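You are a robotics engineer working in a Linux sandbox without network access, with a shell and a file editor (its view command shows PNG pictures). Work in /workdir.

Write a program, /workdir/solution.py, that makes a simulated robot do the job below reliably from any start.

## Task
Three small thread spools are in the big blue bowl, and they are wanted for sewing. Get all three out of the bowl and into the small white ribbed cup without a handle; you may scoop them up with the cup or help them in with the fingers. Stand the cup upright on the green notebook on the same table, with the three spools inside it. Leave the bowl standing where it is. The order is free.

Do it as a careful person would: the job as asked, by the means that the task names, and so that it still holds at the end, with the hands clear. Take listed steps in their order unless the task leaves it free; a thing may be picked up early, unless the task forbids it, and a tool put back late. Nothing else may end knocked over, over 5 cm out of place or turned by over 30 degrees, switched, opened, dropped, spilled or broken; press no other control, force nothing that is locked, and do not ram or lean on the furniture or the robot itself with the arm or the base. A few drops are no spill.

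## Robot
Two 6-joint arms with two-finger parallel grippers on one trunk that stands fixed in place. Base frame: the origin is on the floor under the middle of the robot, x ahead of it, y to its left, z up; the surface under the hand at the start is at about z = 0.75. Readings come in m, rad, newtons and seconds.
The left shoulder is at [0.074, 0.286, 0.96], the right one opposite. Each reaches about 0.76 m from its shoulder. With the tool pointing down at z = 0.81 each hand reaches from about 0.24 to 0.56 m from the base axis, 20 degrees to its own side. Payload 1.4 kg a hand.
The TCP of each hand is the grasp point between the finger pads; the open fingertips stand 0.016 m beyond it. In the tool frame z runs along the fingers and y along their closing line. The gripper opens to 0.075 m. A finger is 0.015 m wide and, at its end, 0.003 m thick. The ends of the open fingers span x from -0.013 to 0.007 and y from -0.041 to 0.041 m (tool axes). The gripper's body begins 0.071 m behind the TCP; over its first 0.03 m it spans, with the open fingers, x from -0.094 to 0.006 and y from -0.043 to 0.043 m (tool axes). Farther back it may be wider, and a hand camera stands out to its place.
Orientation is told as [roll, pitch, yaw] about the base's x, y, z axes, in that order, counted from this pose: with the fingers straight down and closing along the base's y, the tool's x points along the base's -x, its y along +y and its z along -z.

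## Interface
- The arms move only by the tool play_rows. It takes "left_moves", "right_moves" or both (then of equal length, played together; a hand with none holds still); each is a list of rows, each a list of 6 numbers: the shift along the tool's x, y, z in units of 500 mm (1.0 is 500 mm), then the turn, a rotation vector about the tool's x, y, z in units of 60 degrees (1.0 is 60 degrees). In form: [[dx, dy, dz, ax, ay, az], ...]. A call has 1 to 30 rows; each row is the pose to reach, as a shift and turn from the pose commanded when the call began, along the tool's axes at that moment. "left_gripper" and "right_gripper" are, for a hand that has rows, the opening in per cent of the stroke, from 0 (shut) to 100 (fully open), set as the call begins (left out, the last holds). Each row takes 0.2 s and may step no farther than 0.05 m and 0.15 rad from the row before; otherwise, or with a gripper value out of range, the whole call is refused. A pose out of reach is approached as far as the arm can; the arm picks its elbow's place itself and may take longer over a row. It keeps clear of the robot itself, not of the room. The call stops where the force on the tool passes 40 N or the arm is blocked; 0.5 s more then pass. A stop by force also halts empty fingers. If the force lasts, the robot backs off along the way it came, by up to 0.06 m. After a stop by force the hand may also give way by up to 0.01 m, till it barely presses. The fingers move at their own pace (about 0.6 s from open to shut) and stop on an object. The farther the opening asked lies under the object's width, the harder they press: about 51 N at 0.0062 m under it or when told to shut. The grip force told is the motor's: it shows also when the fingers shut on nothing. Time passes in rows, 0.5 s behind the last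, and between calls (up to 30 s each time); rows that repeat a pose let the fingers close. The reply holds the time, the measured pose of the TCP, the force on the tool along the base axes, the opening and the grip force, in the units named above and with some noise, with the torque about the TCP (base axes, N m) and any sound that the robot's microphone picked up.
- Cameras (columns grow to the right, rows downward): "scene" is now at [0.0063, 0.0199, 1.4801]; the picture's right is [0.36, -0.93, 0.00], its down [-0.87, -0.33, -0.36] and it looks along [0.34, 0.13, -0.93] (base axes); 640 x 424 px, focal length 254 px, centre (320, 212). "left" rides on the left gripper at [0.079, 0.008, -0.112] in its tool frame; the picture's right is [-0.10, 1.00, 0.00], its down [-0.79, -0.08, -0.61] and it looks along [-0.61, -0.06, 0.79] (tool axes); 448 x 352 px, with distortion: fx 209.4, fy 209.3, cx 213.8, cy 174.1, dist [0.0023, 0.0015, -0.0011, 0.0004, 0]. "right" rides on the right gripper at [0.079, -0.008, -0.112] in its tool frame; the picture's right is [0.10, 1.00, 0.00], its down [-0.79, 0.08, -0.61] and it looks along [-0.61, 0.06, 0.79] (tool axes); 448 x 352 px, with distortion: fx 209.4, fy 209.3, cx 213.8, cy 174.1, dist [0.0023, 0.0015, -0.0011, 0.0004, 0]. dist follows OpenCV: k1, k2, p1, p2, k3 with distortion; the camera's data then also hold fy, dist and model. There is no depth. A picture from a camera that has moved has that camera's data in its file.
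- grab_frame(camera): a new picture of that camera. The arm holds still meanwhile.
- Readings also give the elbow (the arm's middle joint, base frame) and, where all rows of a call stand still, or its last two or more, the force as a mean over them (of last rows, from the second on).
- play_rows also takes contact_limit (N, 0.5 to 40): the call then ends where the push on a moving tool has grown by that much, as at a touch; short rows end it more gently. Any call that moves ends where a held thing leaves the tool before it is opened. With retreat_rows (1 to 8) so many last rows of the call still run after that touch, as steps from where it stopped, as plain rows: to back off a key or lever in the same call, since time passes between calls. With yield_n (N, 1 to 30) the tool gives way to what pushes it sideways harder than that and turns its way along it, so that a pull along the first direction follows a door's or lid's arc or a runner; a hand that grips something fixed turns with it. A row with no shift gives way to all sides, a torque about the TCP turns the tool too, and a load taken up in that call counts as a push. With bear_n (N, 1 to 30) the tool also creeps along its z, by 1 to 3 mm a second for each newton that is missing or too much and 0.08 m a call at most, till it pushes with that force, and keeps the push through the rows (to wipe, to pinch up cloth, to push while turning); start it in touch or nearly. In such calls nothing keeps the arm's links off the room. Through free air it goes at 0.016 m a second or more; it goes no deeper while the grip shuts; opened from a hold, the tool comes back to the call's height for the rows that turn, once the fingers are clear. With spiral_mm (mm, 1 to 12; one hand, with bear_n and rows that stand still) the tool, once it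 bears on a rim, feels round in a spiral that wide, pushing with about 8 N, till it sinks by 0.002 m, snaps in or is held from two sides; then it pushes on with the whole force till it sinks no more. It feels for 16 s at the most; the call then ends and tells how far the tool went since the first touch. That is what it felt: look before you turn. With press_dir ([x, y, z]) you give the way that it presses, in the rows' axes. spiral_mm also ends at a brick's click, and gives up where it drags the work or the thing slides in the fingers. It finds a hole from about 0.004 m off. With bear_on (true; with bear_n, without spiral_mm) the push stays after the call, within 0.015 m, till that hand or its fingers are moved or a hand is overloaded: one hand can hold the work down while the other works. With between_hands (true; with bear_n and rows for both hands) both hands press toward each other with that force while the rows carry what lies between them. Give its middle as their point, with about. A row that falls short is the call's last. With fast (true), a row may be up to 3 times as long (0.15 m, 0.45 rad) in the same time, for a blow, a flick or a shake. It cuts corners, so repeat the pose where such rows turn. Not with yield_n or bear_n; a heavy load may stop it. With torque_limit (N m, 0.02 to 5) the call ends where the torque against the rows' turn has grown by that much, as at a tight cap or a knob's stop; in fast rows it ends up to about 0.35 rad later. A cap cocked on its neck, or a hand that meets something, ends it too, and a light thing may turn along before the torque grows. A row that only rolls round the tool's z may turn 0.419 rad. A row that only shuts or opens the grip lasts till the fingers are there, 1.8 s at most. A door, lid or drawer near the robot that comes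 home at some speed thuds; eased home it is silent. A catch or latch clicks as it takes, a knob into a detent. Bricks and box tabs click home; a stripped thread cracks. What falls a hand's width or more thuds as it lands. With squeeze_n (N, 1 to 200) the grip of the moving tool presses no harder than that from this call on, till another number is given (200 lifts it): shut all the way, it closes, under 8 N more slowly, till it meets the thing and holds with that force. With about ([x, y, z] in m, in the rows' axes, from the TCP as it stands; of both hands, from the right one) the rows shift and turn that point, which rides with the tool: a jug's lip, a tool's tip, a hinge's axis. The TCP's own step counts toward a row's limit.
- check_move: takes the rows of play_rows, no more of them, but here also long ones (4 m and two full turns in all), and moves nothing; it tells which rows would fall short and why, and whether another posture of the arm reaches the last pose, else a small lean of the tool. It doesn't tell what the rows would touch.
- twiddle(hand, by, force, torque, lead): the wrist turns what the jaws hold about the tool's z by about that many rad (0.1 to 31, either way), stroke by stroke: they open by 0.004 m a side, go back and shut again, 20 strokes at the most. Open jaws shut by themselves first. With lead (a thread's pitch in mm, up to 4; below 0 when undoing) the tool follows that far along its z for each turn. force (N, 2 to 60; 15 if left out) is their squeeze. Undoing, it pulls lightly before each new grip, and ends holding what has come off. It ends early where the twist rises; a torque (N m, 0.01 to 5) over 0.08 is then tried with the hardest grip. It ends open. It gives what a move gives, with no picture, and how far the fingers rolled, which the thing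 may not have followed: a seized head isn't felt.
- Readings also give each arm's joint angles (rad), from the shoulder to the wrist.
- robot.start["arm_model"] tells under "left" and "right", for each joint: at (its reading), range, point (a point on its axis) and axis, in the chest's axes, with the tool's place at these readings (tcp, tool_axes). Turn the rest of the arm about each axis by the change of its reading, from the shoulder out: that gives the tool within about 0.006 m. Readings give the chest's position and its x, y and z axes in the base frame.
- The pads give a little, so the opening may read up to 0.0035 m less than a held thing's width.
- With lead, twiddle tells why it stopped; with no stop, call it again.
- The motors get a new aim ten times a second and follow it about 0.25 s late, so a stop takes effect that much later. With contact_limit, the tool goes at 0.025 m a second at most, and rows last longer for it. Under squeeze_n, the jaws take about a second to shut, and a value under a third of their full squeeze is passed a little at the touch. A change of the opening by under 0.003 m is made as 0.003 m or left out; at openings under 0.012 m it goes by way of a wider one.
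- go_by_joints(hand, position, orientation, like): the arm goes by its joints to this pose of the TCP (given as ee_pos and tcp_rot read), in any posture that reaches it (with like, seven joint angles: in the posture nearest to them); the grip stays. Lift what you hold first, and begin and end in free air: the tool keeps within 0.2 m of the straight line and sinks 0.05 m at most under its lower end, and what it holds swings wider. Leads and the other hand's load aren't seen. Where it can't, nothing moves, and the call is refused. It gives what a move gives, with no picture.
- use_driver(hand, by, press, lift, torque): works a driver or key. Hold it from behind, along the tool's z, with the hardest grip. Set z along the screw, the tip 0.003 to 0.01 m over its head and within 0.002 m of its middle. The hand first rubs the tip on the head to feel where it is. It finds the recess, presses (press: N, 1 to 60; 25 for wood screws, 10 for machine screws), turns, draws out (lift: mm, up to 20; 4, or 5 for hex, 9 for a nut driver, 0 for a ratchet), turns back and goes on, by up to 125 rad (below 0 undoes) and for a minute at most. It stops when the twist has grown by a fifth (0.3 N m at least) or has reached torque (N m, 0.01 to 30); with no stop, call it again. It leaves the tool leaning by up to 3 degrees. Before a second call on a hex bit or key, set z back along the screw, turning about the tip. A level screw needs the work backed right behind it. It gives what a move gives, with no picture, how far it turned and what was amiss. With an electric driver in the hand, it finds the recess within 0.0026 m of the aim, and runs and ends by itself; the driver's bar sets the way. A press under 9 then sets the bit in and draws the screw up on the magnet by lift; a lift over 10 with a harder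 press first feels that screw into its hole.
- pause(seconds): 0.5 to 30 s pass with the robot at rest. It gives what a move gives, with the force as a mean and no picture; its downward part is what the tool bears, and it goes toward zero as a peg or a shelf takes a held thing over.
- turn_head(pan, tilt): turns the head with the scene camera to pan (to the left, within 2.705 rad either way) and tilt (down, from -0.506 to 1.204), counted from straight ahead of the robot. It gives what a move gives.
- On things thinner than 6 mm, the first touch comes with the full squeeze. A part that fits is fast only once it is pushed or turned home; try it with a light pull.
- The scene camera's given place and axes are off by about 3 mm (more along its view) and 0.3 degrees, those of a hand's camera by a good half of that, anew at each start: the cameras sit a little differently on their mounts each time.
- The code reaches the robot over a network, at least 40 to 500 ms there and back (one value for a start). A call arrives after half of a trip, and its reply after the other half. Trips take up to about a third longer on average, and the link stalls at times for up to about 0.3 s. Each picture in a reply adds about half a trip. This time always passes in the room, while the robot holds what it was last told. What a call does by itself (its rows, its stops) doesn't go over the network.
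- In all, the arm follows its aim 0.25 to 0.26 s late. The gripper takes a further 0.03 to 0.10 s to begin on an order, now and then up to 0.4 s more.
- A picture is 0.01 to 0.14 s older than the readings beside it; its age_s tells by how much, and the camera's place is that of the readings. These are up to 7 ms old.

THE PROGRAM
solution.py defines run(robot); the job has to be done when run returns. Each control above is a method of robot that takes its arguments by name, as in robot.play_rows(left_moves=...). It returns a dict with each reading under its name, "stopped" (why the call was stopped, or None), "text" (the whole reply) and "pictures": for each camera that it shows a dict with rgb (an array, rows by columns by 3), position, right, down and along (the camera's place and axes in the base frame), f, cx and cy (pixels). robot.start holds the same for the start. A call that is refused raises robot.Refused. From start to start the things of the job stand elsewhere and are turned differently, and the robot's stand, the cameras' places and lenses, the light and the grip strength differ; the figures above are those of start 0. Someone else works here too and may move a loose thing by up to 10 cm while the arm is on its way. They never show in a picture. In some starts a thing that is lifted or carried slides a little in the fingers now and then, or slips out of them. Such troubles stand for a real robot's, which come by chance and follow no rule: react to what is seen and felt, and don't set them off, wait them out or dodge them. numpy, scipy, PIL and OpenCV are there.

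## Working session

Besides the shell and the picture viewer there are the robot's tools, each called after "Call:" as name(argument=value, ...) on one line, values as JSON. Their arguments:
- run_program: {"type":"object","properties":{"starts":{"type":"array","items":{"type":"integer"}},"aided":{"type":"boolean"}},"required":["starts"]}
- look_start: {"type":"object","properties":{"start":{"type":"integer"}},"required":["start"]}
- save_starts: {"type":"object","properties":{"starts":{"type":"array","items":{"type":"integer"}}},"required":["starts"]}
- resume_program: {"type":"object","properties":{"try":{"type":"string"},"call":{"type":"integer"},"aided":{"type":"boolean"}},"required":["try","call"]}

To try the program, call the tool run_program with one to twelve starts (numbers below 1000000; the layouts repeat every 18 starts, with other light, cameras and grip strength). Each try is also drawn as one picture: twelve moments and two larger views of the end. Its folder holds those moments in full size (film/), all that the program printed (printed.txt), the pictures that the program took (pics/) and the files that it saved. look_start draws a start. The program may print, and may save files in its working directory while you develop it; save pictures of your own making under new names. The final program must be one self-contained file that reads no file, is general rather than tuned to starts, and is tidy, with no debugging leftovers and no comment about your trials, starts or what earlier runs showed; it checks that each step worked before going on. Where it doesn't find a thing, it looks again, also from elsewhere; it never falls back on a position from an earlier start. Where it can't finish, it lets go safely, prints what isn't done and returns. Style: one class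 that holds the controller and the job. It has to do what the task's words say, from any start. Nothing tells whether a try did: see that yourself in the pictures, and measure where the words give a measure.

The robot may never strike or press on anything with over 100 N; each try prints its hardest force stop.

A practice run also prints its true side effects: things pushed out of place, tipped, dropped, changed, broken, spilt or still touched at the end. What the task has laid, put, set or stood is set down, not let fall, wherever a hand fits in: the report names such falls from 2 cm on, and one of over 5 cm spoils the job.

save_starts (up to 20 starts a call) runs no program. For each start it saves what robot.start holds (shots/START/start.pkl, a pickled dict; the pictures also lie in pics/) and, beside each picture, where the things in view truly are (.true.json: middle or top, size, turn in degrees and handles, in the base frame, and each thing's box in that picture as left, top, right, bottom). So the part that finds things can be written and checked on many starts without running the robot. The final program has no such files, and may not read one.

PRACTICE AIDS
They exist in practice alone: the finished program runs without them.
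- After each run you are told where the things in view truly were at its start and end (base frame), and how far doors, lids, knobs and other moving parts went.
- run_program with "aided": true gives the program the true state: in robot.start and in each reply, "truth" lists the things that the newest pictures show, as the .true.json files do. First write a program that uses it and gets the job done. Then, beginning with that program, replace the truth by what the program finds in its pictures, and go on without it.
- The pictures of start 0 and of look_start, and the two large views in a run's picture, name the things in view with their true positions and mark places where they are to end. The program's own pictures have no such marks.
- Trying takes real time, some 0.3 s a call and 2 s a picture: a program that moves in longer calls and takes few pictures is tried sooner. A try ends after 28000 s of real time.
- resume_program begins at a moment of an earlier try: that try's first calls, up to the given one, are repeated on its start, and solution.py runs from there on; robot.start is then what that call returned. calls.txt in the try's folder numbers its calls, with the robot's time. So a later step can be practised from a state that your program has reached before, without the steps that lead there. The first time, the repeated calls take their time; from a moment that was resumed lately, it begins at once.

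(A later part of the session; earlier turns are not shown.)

```bash
cd /workdir && cat src/d_job.py && cat src/z_dev.py
```

```text
    # ------------------------------------------------------------------ planning

    def hand_points(self, opening):
        """Points on the fingers and on the camera's housing, in the tool frame."""
        points = [CAMERA_POINT + 0.02 * (2 * np.array(corner) - 1) for corner in np.ndindex(2, 2, 2)]
        for rise in (0, 0.005, 0.01, 0.015, 0.02, 0.025, 0.03, 0.037, 0.047, 0.06):
            thickness = np.interp(rise, (0, 0.021, 0.037, 0.06), (0.003, 0.007, 0.014, 0.028))
            for part in np.linspace(0, 1, 4):
                for y in (opening / 2, opening / 2 + 0.003 + (thickness - 0.003) * (1 - 0.6 * part)):
                    x = 0.006 - part * (0.01 + 0.9 * rise)
                    points += [(x, y, 0.016 - rise), (x, -y, 0.016 - rise)]
        return np.array(points)

    def over_finger(self, tilt, depth):
        """The point in the tool frame that lies midway across the fingers, a depth above their ends."""
        upward = tool_axes(0.0, tilt).T @ UP
        middle = unit(np.array([-0.42, 0.0, -1.0]))
        return FINGERTIP + middle * (depth - 0.005 * abs(np.sin(tilt))) / (middle @ upward)

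    def wall_gap(self, points, kind):
        """The distance of points from a vessel's wall."""
        vessel, rim = VESSELS[kind], self.rims[kind]
        half = vessel["wall"] / 2
        top = np.array([vessel["radius"] - half, -half])
        down = np.array([vessel["inner"] + half, vessel["floor"] - vessel["height"]]) - top
        offset = np.stack([norm((points - rim)[..., :2]), points[..., 2] - rim[2]], -1) - top
        return norm(offset - np.clip(offset @ down / (down @ down), 0, 1)[..., None] * down) - half

    def spool_gap(self, points, spool):
        """The distance of points from a spool; negative inside it."""
        along = (points - spool[0]) @ spool[1]
        across = norm(points - spool[0] - along[..., None] * spool[1])
        beyond = np.stack([np.abs(along) - SPOOL_HALF, across - SPOOL_RADIUS], -1)
        return norm(np.maximum(beyond, 0)) + np.minimum(beyond.max(axis=-1), 0)

    def clearance(self, points, spools, kinds=("bowl", "cup")):
        """How close each set of points comes to these spools and vessels."""
        gaps = [self.wall_gap(points, kind) for kind in kinds] + [self.spool_gap(points, s) for s in spools]
        return np.min(gaps, axis=(0, -1))

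    def first_reachable(self, hand, options, lift):
        """Of (cost, pose, ...) options, the cheapest whose pose can be reached, also when lifted."""
        for option in sorted(options, key=lambda option: option[0]):
            position, axes = option[1]
            if self.reaches(hand, position + lift * UP, axes) and self.reaches(hand, position, axes):
                return option
        return None

    def room(self):
        """A map of how far the cup's centre is from anything that the carried cup could touch."""
        points = self.table_points(TABLE_Z)
        things = self.table["things"] & (self.notebook_margin(points) < -0.02)
        for kind, vessel in VESSELS.items():
            things &= norm((points - self.table[kind])[..., :2]) > vessel["radius"] + 0.06
        things = cv2.morphologyEx(things.astype(np.uint8), cv2.MORPH_OPEN, np.ones((2, 2), np.uint8))
        room = TABLE_CELL * cv2.distanceTransform(1 - things, cv2.DIST_L2, 5)
        from_bowl = norm((points - self.rims["bowl"])[..., :2]) - BOWL["radius"]
        return (np.minimum(room, from_bowl) - CUP["radius"]).astype(np.float32)

    def loading_place(self):
        """A free place on the table, near the bowl and within easy reach of both hands."""
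        points = self.table_points(TABLE_Z)[::2, ::2].reshape(-1, 3)
        slack = np.minimum.reduce([self.on_map(self.room(), points) - 0.004,
                                   self.on_map(self.table["inside"], points) - CUP["radius"] + 0.012,
                                   -self.notebook_margin(points) - CUP["radius"]])
        cost = 20 * np.maximum(0.018 - slack, 0) + norm((points - self.rims["bowl"])[:, :2])
        for hand, easy in (("right", 0.44), ("left", 0.5)):
            distance = self.distance(hand, points)
            cost += 2 * np.maximum(distance - easy, 0) + 2 * np.maximum(0.33 - distance, 0)
        return points[np.argmin(cost)]

    def cup_route(self, start, goal):
        """Points from start to goal along which the cup stays over the table and clear of things."""
        bends = lattice((start + goal) / 2, 0.3, 0.012)
        parts = np.linspace(0, 1, 30)[:, None, None]
        tracks = np.concatenate([(1 - parts) ** 2 * start + 2 * parts * (1 - parts) * bends + parts ** 2 * goal])
        tight = np.maximum(0.025 - self.on_map(self.room(), tracks), 0)
        overhang = np.maximum(0.04 - self.on_map(self.table["inside"], tracks), 0)
        length = norm(np.diff(tracks, axis=0)).sum(axis=0)
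        cost = length + 3000 * np.mean(tight ** 2, axis=0) + 1000 * np.mean(overhang ** 2, axis=0)
        return tracks[[0, 5, 10, 15, 20, 25, 29], np.argmin(cost)]

    def packed_spools(self):
        return [(self.rims["cup"] + centre, axis) for centre, axis in self.packed]

    def next_slot(self):
        """Where the next spool should stand, from the cup's centre, so that a gap stays for a finger."""
        rim = self.rims["cup"]
        side = heading(self.azimuth("left", rim) + np.pi / 2)
        gap = bearing(-side if side @ (self.rims["bowl"] - rim) > 0 else side)
        for angle in (np.pi, 1.3, -1.3, 0.0):
            slot = 0.0205 * heading(gap + angle)
            if all(norm((centre - slot)[:2]) > 0.02 for centre, _ in self.packed):
                break
        return slot

    # ------------------------------------------------------------------ looking closely

    def look_into(self, hand, kind, swing=0.0):
        """Take the empty hand to where it sees a whole vessel. Returns the corrected view, or None."""
        for _ in range(2):
            rim = self.rims[kind]
            back = VESSELS[kind]["radius"] * 0.6
            yaw = self.azimuth(hand, rim) + swing
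            axes = tool_axes(yaw, self.easy_tilt(hand, rim - (back - 0.02) * heading(yaw), 0.1))
            position = self.drawn_in(hand, rim - back * heading(yaw) + 0.075 * UP, axes)
            self.travel(hand, position, axes, 0.05)
            view = self.hand_view(hand)
            if not self.anchor(hand, view, kind):
                return None
            if norm(self.rims[kind] - rim) < 0.025:
                break
        return view

    # ------------------------------------------------------------------ moving the cup

    def plan_pinch(self, hand, goal):
        """The pose in which to pinch the cup's wall, with the room that the fingers then have."""
        rim, spools, options = self.rims["cup"], self.packed_spools(), []
        azimuth, points = self.azimuth(hand, rim), self.hand_points(PINCH_OPENING)
        least = max(self.easy_tilt(hand, rim, 0.35), self.easy_tilt(hand, goal, 0.35))
        for swing in np.arange(-1.6, 1.61, 0.1):
            for tilt in (least, least + 0.12):
                axes = tool_axes(azimuth + swing, tilt)
                for side, depth in itertools.product((1, -1), (0.031, 0.027, 0.023)):
                    position = rim + side * 0.04 * axes[:, 1] - axes @ self.over_finger(tilt, depth)
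                    gap = self.clearance(position + points @ axes.T, spools, ("bowl",))
                    cost = 400 * max(0.003 - gap, 0) + 30 * max(0.015 - gap, 0) + 0.6 * abs(swing) - 60 * depth
                    cost += 2 * tilt + 5 * self.distance(hand, position)
                    options.append((cost, (position, axes), gap))
        return self.first_reachable(hand, options, 0.06)

    def take_cup(self, hand, goal):
        """Pinch the cup's wall. Returns whether the wall is between the fingers."""
        view = self.look_into(hand, "cup")
        if view is None:
            return False
        self.packed = [(centre - self.rims["cup"], axis) for centre, axis in self.standing_spools(view, "cup")]
        plan = self.plan_pinch(hand, goal)
        if plan is None:
            return False
        offset, axes = plan[1][0] - self.rims["cup"], plan[1][1]
        print("pinch", offset, "gap", plan[2])
        self.travel(hand, self.rims["cup"] + offset + 0.06 * UP, axes, PINCH_OPENING)
        for rise in (0.038, 0.0):
            rim = self.rims["cup"]
            if not self.anchor(hand, self.hand_view(hand), "cup", 0.015) or norm(self.rims["cup"] - rim) > 0:
                print("cup moved")
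                return False
            left = self.settle(hand, rim + offset + rise * UP, axes, 0.0015)
            print("left", left)
        if norm(left) > 0.008:
            return False
        return 0.002 < self.grip(hand, 0.0) < 0.014

    def held_cup(self, hand, offset):
        """The rim's centre of the cup in the fingers, from the TCP, and its lowest point's depth below that."""
        position = self.pose(hand)[0]
        centres = lattice(position + offset, 0.024, 0.003, np.arange(-4, 2) * 0.006)
        found = self.find_rim(self.hand_view(hand), "cup", centres, [0.02, 0.02, 0.02, 0.1, 0.1])
        print("held cup", found and (found[0] - position, found[1]), self.width(hand))
        if found is None:
            return None
        return found[0] - position, CUP["height"] * found[1][2] + CUP["foot"] * norm(found[1][:2])

    def carry_cup(self, hand, goal):
        """Take the cup to a place on the table or the notebook and stand it there."""
        if not self.take_cup(hand, goal):
            self.let_go(hand, PINCH_OPENING)
            return False
        start, (position, axes) = self.rims["cup"], self.pose(hand)
        offset, depth = start - position, CUP["height"]
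        height = max(start[2] - depth, goal[2]) + 0.02
        self.settle(hand, at_height(start, height + depth) - offset, axes, 0.004, 2)
        here = start
        for stage in np.array_split(self.cup_route(start, goal)[1:], 3):
            offset, depth = self.held_cup(hand, offset) or (offset, depth)
            poses = []
            for point in stage:
                swing = turn((self.azimuth(hand, point) - self.azimuth(hand, here)) * UP)
                here, offset, axes = point, swing @ offset, swing @ axes
                poses.append((at_height(point, height + depth) - offset, axes))
            self.move(hand, poses, 0.018)
        offset, depth = self.held_cup(hand, offset) or (offset, depth)
        print("down", self.settle(hand, goal + (CUP["height"] - 0.004) * UP - offset, axes, 0.002, 2))
        self.rims["cup"] = at_height(self.pose(hand)[0] + offset, goal[2] + CUP["height"])
        self.let_go(hand, PINCH_OPENING)
        return True

    def let_go(self, hand, opening):
        """Open the jaws and rise straight up."""
        self.grip(hand, opening)
        self.rise(hand, 0.055, 0.014)

    # ------------------------------------------------------------------ moving spools

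    def plan_pick(self, hand, spool, others):
        """The pose in which to take a standing spool by its top."""
        centre, options, points = spool[0], [], self.hand_points(PICK_OPENING)
        azimuth, least = self.azimuth(hand, centre), self.easy_tilt(hand, centre, 0.3)
        for swing in np.arange(-1.6, 1.61, 0.2):
            for tilt in (least, least + 0.1, least + 0.2):
                axes = tool_axes(azimuth + swing, tilt)
                position = centre + (SPOOL_HALF - 0.003) * UP - axes @ self.over_finger(tilt, 0.013)
                gap = self.clearance(position + points @ axes.T, others)
                options.append((300 * max(0.006 - gap, 0) + 0.5 * abs(swing) + 3 * tilt, (position, axes), gap))
        return self.first_reachable(hand, options, 0.078)

    def pick_spool(self, hand):
        """Take a spool from the bowl. Returns it in the tool frame, or None."""
        view = self.look_into(hand, "bowl")
        spools = [] if view is None else self.standing_spools(view, "bowl")
        plans = [(self.plan_pick(hand, spool, [s for s in spools if s is not spool]), spool) for spool in spools]
        plans = [(plan, spool) for plan, spool in plans if plan is not None]
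        if not plans:
            return None
        plan, spool = min(plans, key=lambda pair: pair[0][0])
        print(len(spools), "spools", spool[0], "gap", plan[2])
        offset, axes = plan[1][0] - spool[0], plan[1][1]
        self.travel(hand, spool[0] + offset + 0.055 * UP, axes, PICK_OPENING)
        for rise in (0.024, 0.0):
            view = self.hand_view(hand)
            if not self.anchor(hand, view, "bowl", 0.015):
                return None
            near = [s for s in self.standing_spools(view, "bowl") if norm(s[0] - spool[0]) < 0.012]
            if near:
                spool = near[0]
            else:
                print("spool not seen")
            left = self.settle(hand, spool[0] + offset + rise * UP, axes, 0.0015)
            print("left", left)
        if norm(left) > 0.006 or not 0.02 < self.grip(hand, 0.0) < 0.032:
            self.let_go(hand, PICK_OPENING)
            return None
        position, axes = self.pose(hand)
        return (spool[0] - position) @ axes * [1, 0, 1], UP @ axes

    def plan_place(self, hand, held):
        """The pose in which the held spool stands in the cup with the most room around it and the fingers."""
        rim, spools, options = self.rims["cup"], self.packed_spools(), []
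        tilt = np.arctan2(-held[1][0], -held[1][2])
        fingers = self.hand_points(RELEASE_OPENING) - held[0]
        circle = ring(SPOOL_RADIUS, 16)[0]
        body = np.vstack([circle + along * UP for along in (-SPOOL_HALF, 0, SPOOL_HALF)])
        body = body @ turn_between(UP, held[1]).T
        slots = lattice(np.zeros(3), 0.024, 0.0015)
        away = norm(slots - self.next_slot())
        for swing in np.arange(-1.6, 1.61, 0.16):
            axes = tool_axes(self.azimuth(hand, rim) + swing, tilt)
            points = body @ axes.T
            centres = rim + slots + (CUP["floor"] - CUP["height"] - points[:, 2].min()) * UP
            gaps = np.minimum(self.clearance(centres[:, None] + points, spools, ("cup",)),
                              self.clearance(centres[:, None] + fingers @ axes.T, spools))
            costs = 500 * np.maximum(0.0035 - gaps, 0) + 120 * away + 0.3 * abs(swing)
            best = np.argmin(costs)
            options.append((costs[best], (centres[best] - axes @ held[0], axes), centres[best] - rim, gaps[best]))
        return self.first_reachable(hand, options, 0.075)

    def place_spool(self, hand, held):
        """Lift the held spool out of the bowl and stand it in the cup."""
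        _, (goal, axes), slot, gap = self.plan_place(hand, held)
        print("slot", slot, "gap", gap, "held", held)
        height = self.pose(hand)[0][2] + 0.076
        self.rise(hand, 0.076)
        self.move(hand, [(at_height(goal, height), axes), (goal + 0.066 * UP, axes)], 0.025)
        for rise in (0.05, 0.024, -0.001):
            view = self.hand_view(hand)
            seen = self.anchor(hand, view, "cup", 0.015)
            found = self.held_spool(hand, view, held)
            print("seen", seen, "held", found, self.width(hand))
            held = found or held
            position = self.rims["cup"] + slot + rise * UP - self.pose(hand)[1] @ held[0]
            print("left", self.settle(hand, position, axes, 0.001, 2))
        self.let_go(hand, RELEASE_OPENING)
        view = self.look_into(hand, "cup")
        self.packed = [(centre - self.rims["cup"], axis) for centre, axis in self.standing_spools(view, "cup")]
        print("packed", [c for c, a in self.packed])

    # ------------------------------------------------------------------ the job

    def run(self):
        for hand in HANDS:
            self.hand_view(hand, self.robot.start["pictures"][hand])
        self.survey()
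        self.table.update(self.rims)
        print(self.rims, self.notebook)
        place = self.loading_place()
        print("place", place)
        for _ in range(3):
            if self.carry_cup("right", place):
                break
        for _ in range(5):
            held = self.pick_spool("right")
            if held is not None:
                self.place_spool("right", held)
            if len(self.packed) == 3:
                break
        for _ in range(3):
            if self.carry_cup("left", self.notebook[0]):
                break
        self.look_into("left", "cup")
        self.survey()
        print(self.rims, self.notebook)


def run(robot):
    SpoolJob(robot).run()


# ---- development wrapper (not part of the final program) ----
import pickle, traceback
np.set_printoptions(precision=4, suppress=True, linewidth=200)
class _Rec:
    def __init__(s, robot): s.r = robot; s.start = robot.start; s.Refused = robot.Refused; s.log = []
    def __getattr__(s, name):
        def call(**kw):
            rep = getattr(s.r, name)(**kw)
            keep = dict(rep)
            keep['pictures'] = {k: {**v, 'rgb': cv2.imencode('.png', v['rgb'])[1]} for k, v in rep['pictures'].items()}
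            s.log.append((name, kw, keep)); return rep
        return call
_lines = []
def print(*a):
    _lines.append(f'[{len(_rec.log)}] ' + ' '.join(str(x) for x in a))
def run(robot):
    global _rec
    rec = _rec = _Rec(robot)
    try:
        SpoolJob(rec).run()
    except Exception:
        print(traceback.format_exc())
    finally:
        open('notes.txt', 'w').write('\n'.join(_lines) + '\n')
        import builtins; builtins.print(_lines[-1][-600:])
        pickle.dump((robot.start, rec.log), open('log.pkl', 'wb'))
```

View /workdir/start0/pics/000_scene.png

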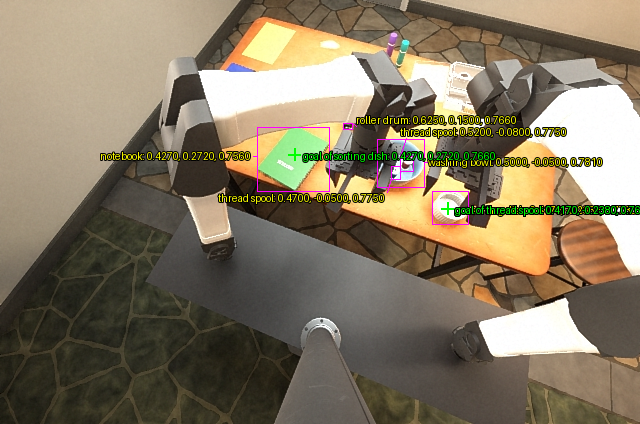

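```bash
cd /workdir && cat ev.py && cat pics.py && cat show.py && cat replay.py && cat tl.py && ls runs && ls runs/005_start3 && cat runs/005_start3/printed.txt
```

```text
"""events of aided runs: things that moved while not held, slides, stops"""
import pickle,sys,numpy as np
from job import *
np.set_printoptions(precision=3,suppress=True,linewidth=220)
for run in sys.argv[1:]:
    start,log=pickle.load(open(f'runs/{run}/log.pkl','rb')); print('==',run)
    last={}; held=None; spools=[np.array(t['centre']) for t in start.get('truth',[]) if t['name']=='thread spool']; tilts=[0]*3
    for i,(n,kw,r) in enumerate(log,1):
        if n!='play_rows': continue
        h='left' if 'left_moves' in kw else 'right'
        p=np.array(r[h+'_ee_pos']); A=Rotation.from_euler('xyz',r[h+'_tcp_rot']).as_matrix()@TOOL_DOWN; w=r[h+'_gripper_width']; g=r[h+'_finger_force']
        if r['stopped']: print(i,'STOP',r['stopped'],'w',w)
        for l in r['text'].split('\n'):
            if l.startswith(('sound','heard')): print(i,l)
        T=r.get('truth',[])
        for t in T:
            c=np.array(t['centre']); k=t['name']
            if k in('sorting dish','washing bowl','notebook'):
                if k in last and norm(c-last[k])>0.004 and not(k=='sorting dish' and g>10 and w<.015): print(i,k,'moved',last[k],c-last[k],'tcp',p)
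                last[k]=c
        if g>10:
            k='sorting dish' if (w<.015 and held is None) or (held and held[0]=='sorting dish') else 'thread spool'
            C=[t for t in T if t['name']==k]
            if C:
                t=min(C,key=lambda t:norm(t['centre']-p)); rel=(t['centre']-p)@A
                if held and (norm(rel-held[1])>0.005 or abs(t['tilt']-held[2])>4 or abs(w-held[3])>.001): print(i,k,'in hand',held[1],'->',rel,'tilt',held[2],t['tilt'],'w',held[3],w,'at',t['centre'],'rows',len(kw[h+'_moves']))
                held=(k,rel,t['tilt'],w)
        else: held=None
        tl=sorted(t['tilt'] for t in T if t['name']=='thread spool' and t['tilt']>8)
        if tl!=last.get('tl',[]) and len([t for t in T if t['name']=='thread spool'])==3: print(i,'spool tilts',tl); last['tl']=tl
"""python pics.py RUN call... : montage of logged pictures"""
import pickle,sys,cv2,numpy as np
start,log=pickle.load(open(f'runs/{sys.argv[1]}/log.pkl','rb'))
a=[int(x) for x in sys.argv[2:]]
if len(a)==2: a=range(a[0],a[1]+1)
ims=[]
for i in a:
    if i<=len(log):
      for k,p in log[i-1][2]['pictures'].items():
        im=cv2.resize(cv2.imdecode(p['rgb'],1)[...,::-1],(400,314),interpolation=cv2.INTER_AREA); cv2.putText(im,f'{i} {k}',(3,305),0,.6,(0,255,0),2); ims.append(im)
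ims+= [ims[0]*0]*(-len(ims)%4)
cv2.imwrite('/tmp/m.png',np.vstack([np.hstack(ims[i:i+4]) for i in range(0,len(ims),4)]))
"""python show.py RUN:call ... overlay of rim fit and spools"""
import sys
from replay import *
tiles=[]
for arg in sys.argv[1:]:
    run,n=arg.split(':')
    for i,j,h,pic,tr in views(run):
        v=j.hand_view(h,pic)
        k=min([k for k in j.rims if j.rims[k] is not None],key=lambda k:norm((j.rims[k]-j.pose(h)[0])[:2])-VESSELS[k]['radius'])
        try: ok=j.anchor(h,v,k)
        except RuntimeError as e: ok=e
        if i==int(n):
            z=4 if k=='cup' else 2; im=canvas(v,z); draw(v,j.silhouette(v,k,j.rims[k],60)[0],im,(255,0,255),z); draw(v,j.rims[k]+ring(VESSELS[k]['radius'],60)[0],im,(0,0,255),z)
            for c,a in j.best_spools(v,*j.resting_poses(j.rims[k]+(VESSELS[k]['floor']-VESSELS[k]['height'])*UP,VESSELS[k]['inner']-.008,(0,.35,.7,1.05,LYING) if k=='cup' else (0,LYING)),3,k,.5): draw(v,j.spool_outline(v,c,a)[0],im,(0,255,0),z)
            u=np.round(project(v,j.rims[k]-.015*UP)*z).astype(int); im=cv2.copyMakeBorder(im,250,250,250,250,0); im=im[u[1]:u[1]+500,u[0]:u[0]+500].copy()
            cv2.putText(im,arg,(3,20),0,.6,(0,0,0),2); tiles.append(im); print(arg,ok,j.shift[h],np.degrees(turn_vector(j.lean[h]))); break
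tiles+=[tiles[0]*0]*(-len(tiles)%3)
cv2.imwrite('/tmp/m.png',np.vstack([np.hstack(tiles[i:i+3]) for i in range(0,len(tiles),3)]))
"""Re-create hand views from logged runs (anchored by truth rim), for testing the vision offline."""
import pickle,sys,numpy as np,cv2,glob
import job
from job import *
np.set_printoptions(precision=4,suppress=True,linewidth=220)
def dec(p): return {**p,'rgb':cv2.imdecode(p['rgb'],1)}
class R: pass
def views(run):
    start,log=pickle.load(open(f'runs/{run}/log.pkl','rb'))
    r=R(); r.start=start; j=SpoolJob(r)
    for h in HANDS: j.hand_view(h,start['pictures'][h])
    for i,(n,kw,rep) in enumerate(log,1):
        j.readings.update(rep)
        if n=='grab_frame' and kw['camera']!='scene':
            h=kw['camera']; tr=rep.get('truth',[])
            for t in tr:
                k={'washing bowl':'bowl','sorting dish':'cup'}.get(t['name'])
                if k: j.rims[k]=np.array(t['centre'])+VESSELS[k]['height']/2*UP
            yield i,j,h,dec(rep['pictures'][h]),tr
def draw(view,pts,im,col,z=1):
    for u in project(view,pts).reshape(-1,2):
        cv2.circle(im,tuple(np.round((u+.5)*z*16-8).astype(int).tolist()),12,col,-1,cv2.LINE_AA,4)
def canvas(view,z=1):
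    return cv2.resize(np.clip(view['rgb'][...,::-1],0,255).astype(np.uint8),None,fx=z,fy=z,interpolation=cv2.INTER_CUBIC)
"""timeline of a run: python tl.py RUN [from to]"""
import pickle,sys,numpy as np
np.set_printoptions(precision=4,suppress=True,linewidth=220)
start,log=pickle.load(open(f'runs/{sys.argv[1]}/log.pkl','rb'))
a,b=(int(x) for x in sys.argv[2:4]) if len(sys.argv)>2 else (0,9999)
for i,(n,kw,r) in enumerate(log,1):
    if not a<=i<=b: continue
    h='left' if 'left_moves' in kw or kw.get('camera')=='left' else 'right'
    s=f"{i} {n[:4]} {h[0]} "
    if n=='play_rows':
        s+=f"n{len(kw[h+'_moves'])} t{r['time']:.1f} p{np.array(r[h+'_ee_pos'])} F{np.array(r[h+'_ft_force']).round(0)} w{r[h+'_gripper_width']} g{r[h+'_finger_force']:.0f} {r['stopped'] or ''}"
        for l in r['text'].split('\n'):
            if 'sound' in l.lower() or 'heard' in l.lower(): s+=' '+l
    for t in r.get('truth',[]):
        if t['name'] in ('sorting dish',) or (t['name']=='thread spool' and '-s' in sys.argv):
            s+=f" | {t['name'][0]}{np.array(t['centre'])} {t.get('tilt')}"
    print(s)
002_start0
003_start0
003_start1
003_start16
003_start17
004_start1
005_start0
005_start1
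005_start2
005_start3
005_start4
005_start5
calls.txt
film
film.png
log.pkl
notes.txt
pics
printed.txt
solution.py
[126] {'bowl': array([0.4894, 0.0047, 0.813 ]), 'cup': array([0.387 , 0.3592, 0.809 ])} (array([0.4026, 0.3571, 0.763 ]), np.float64(1.205595049141513))
```

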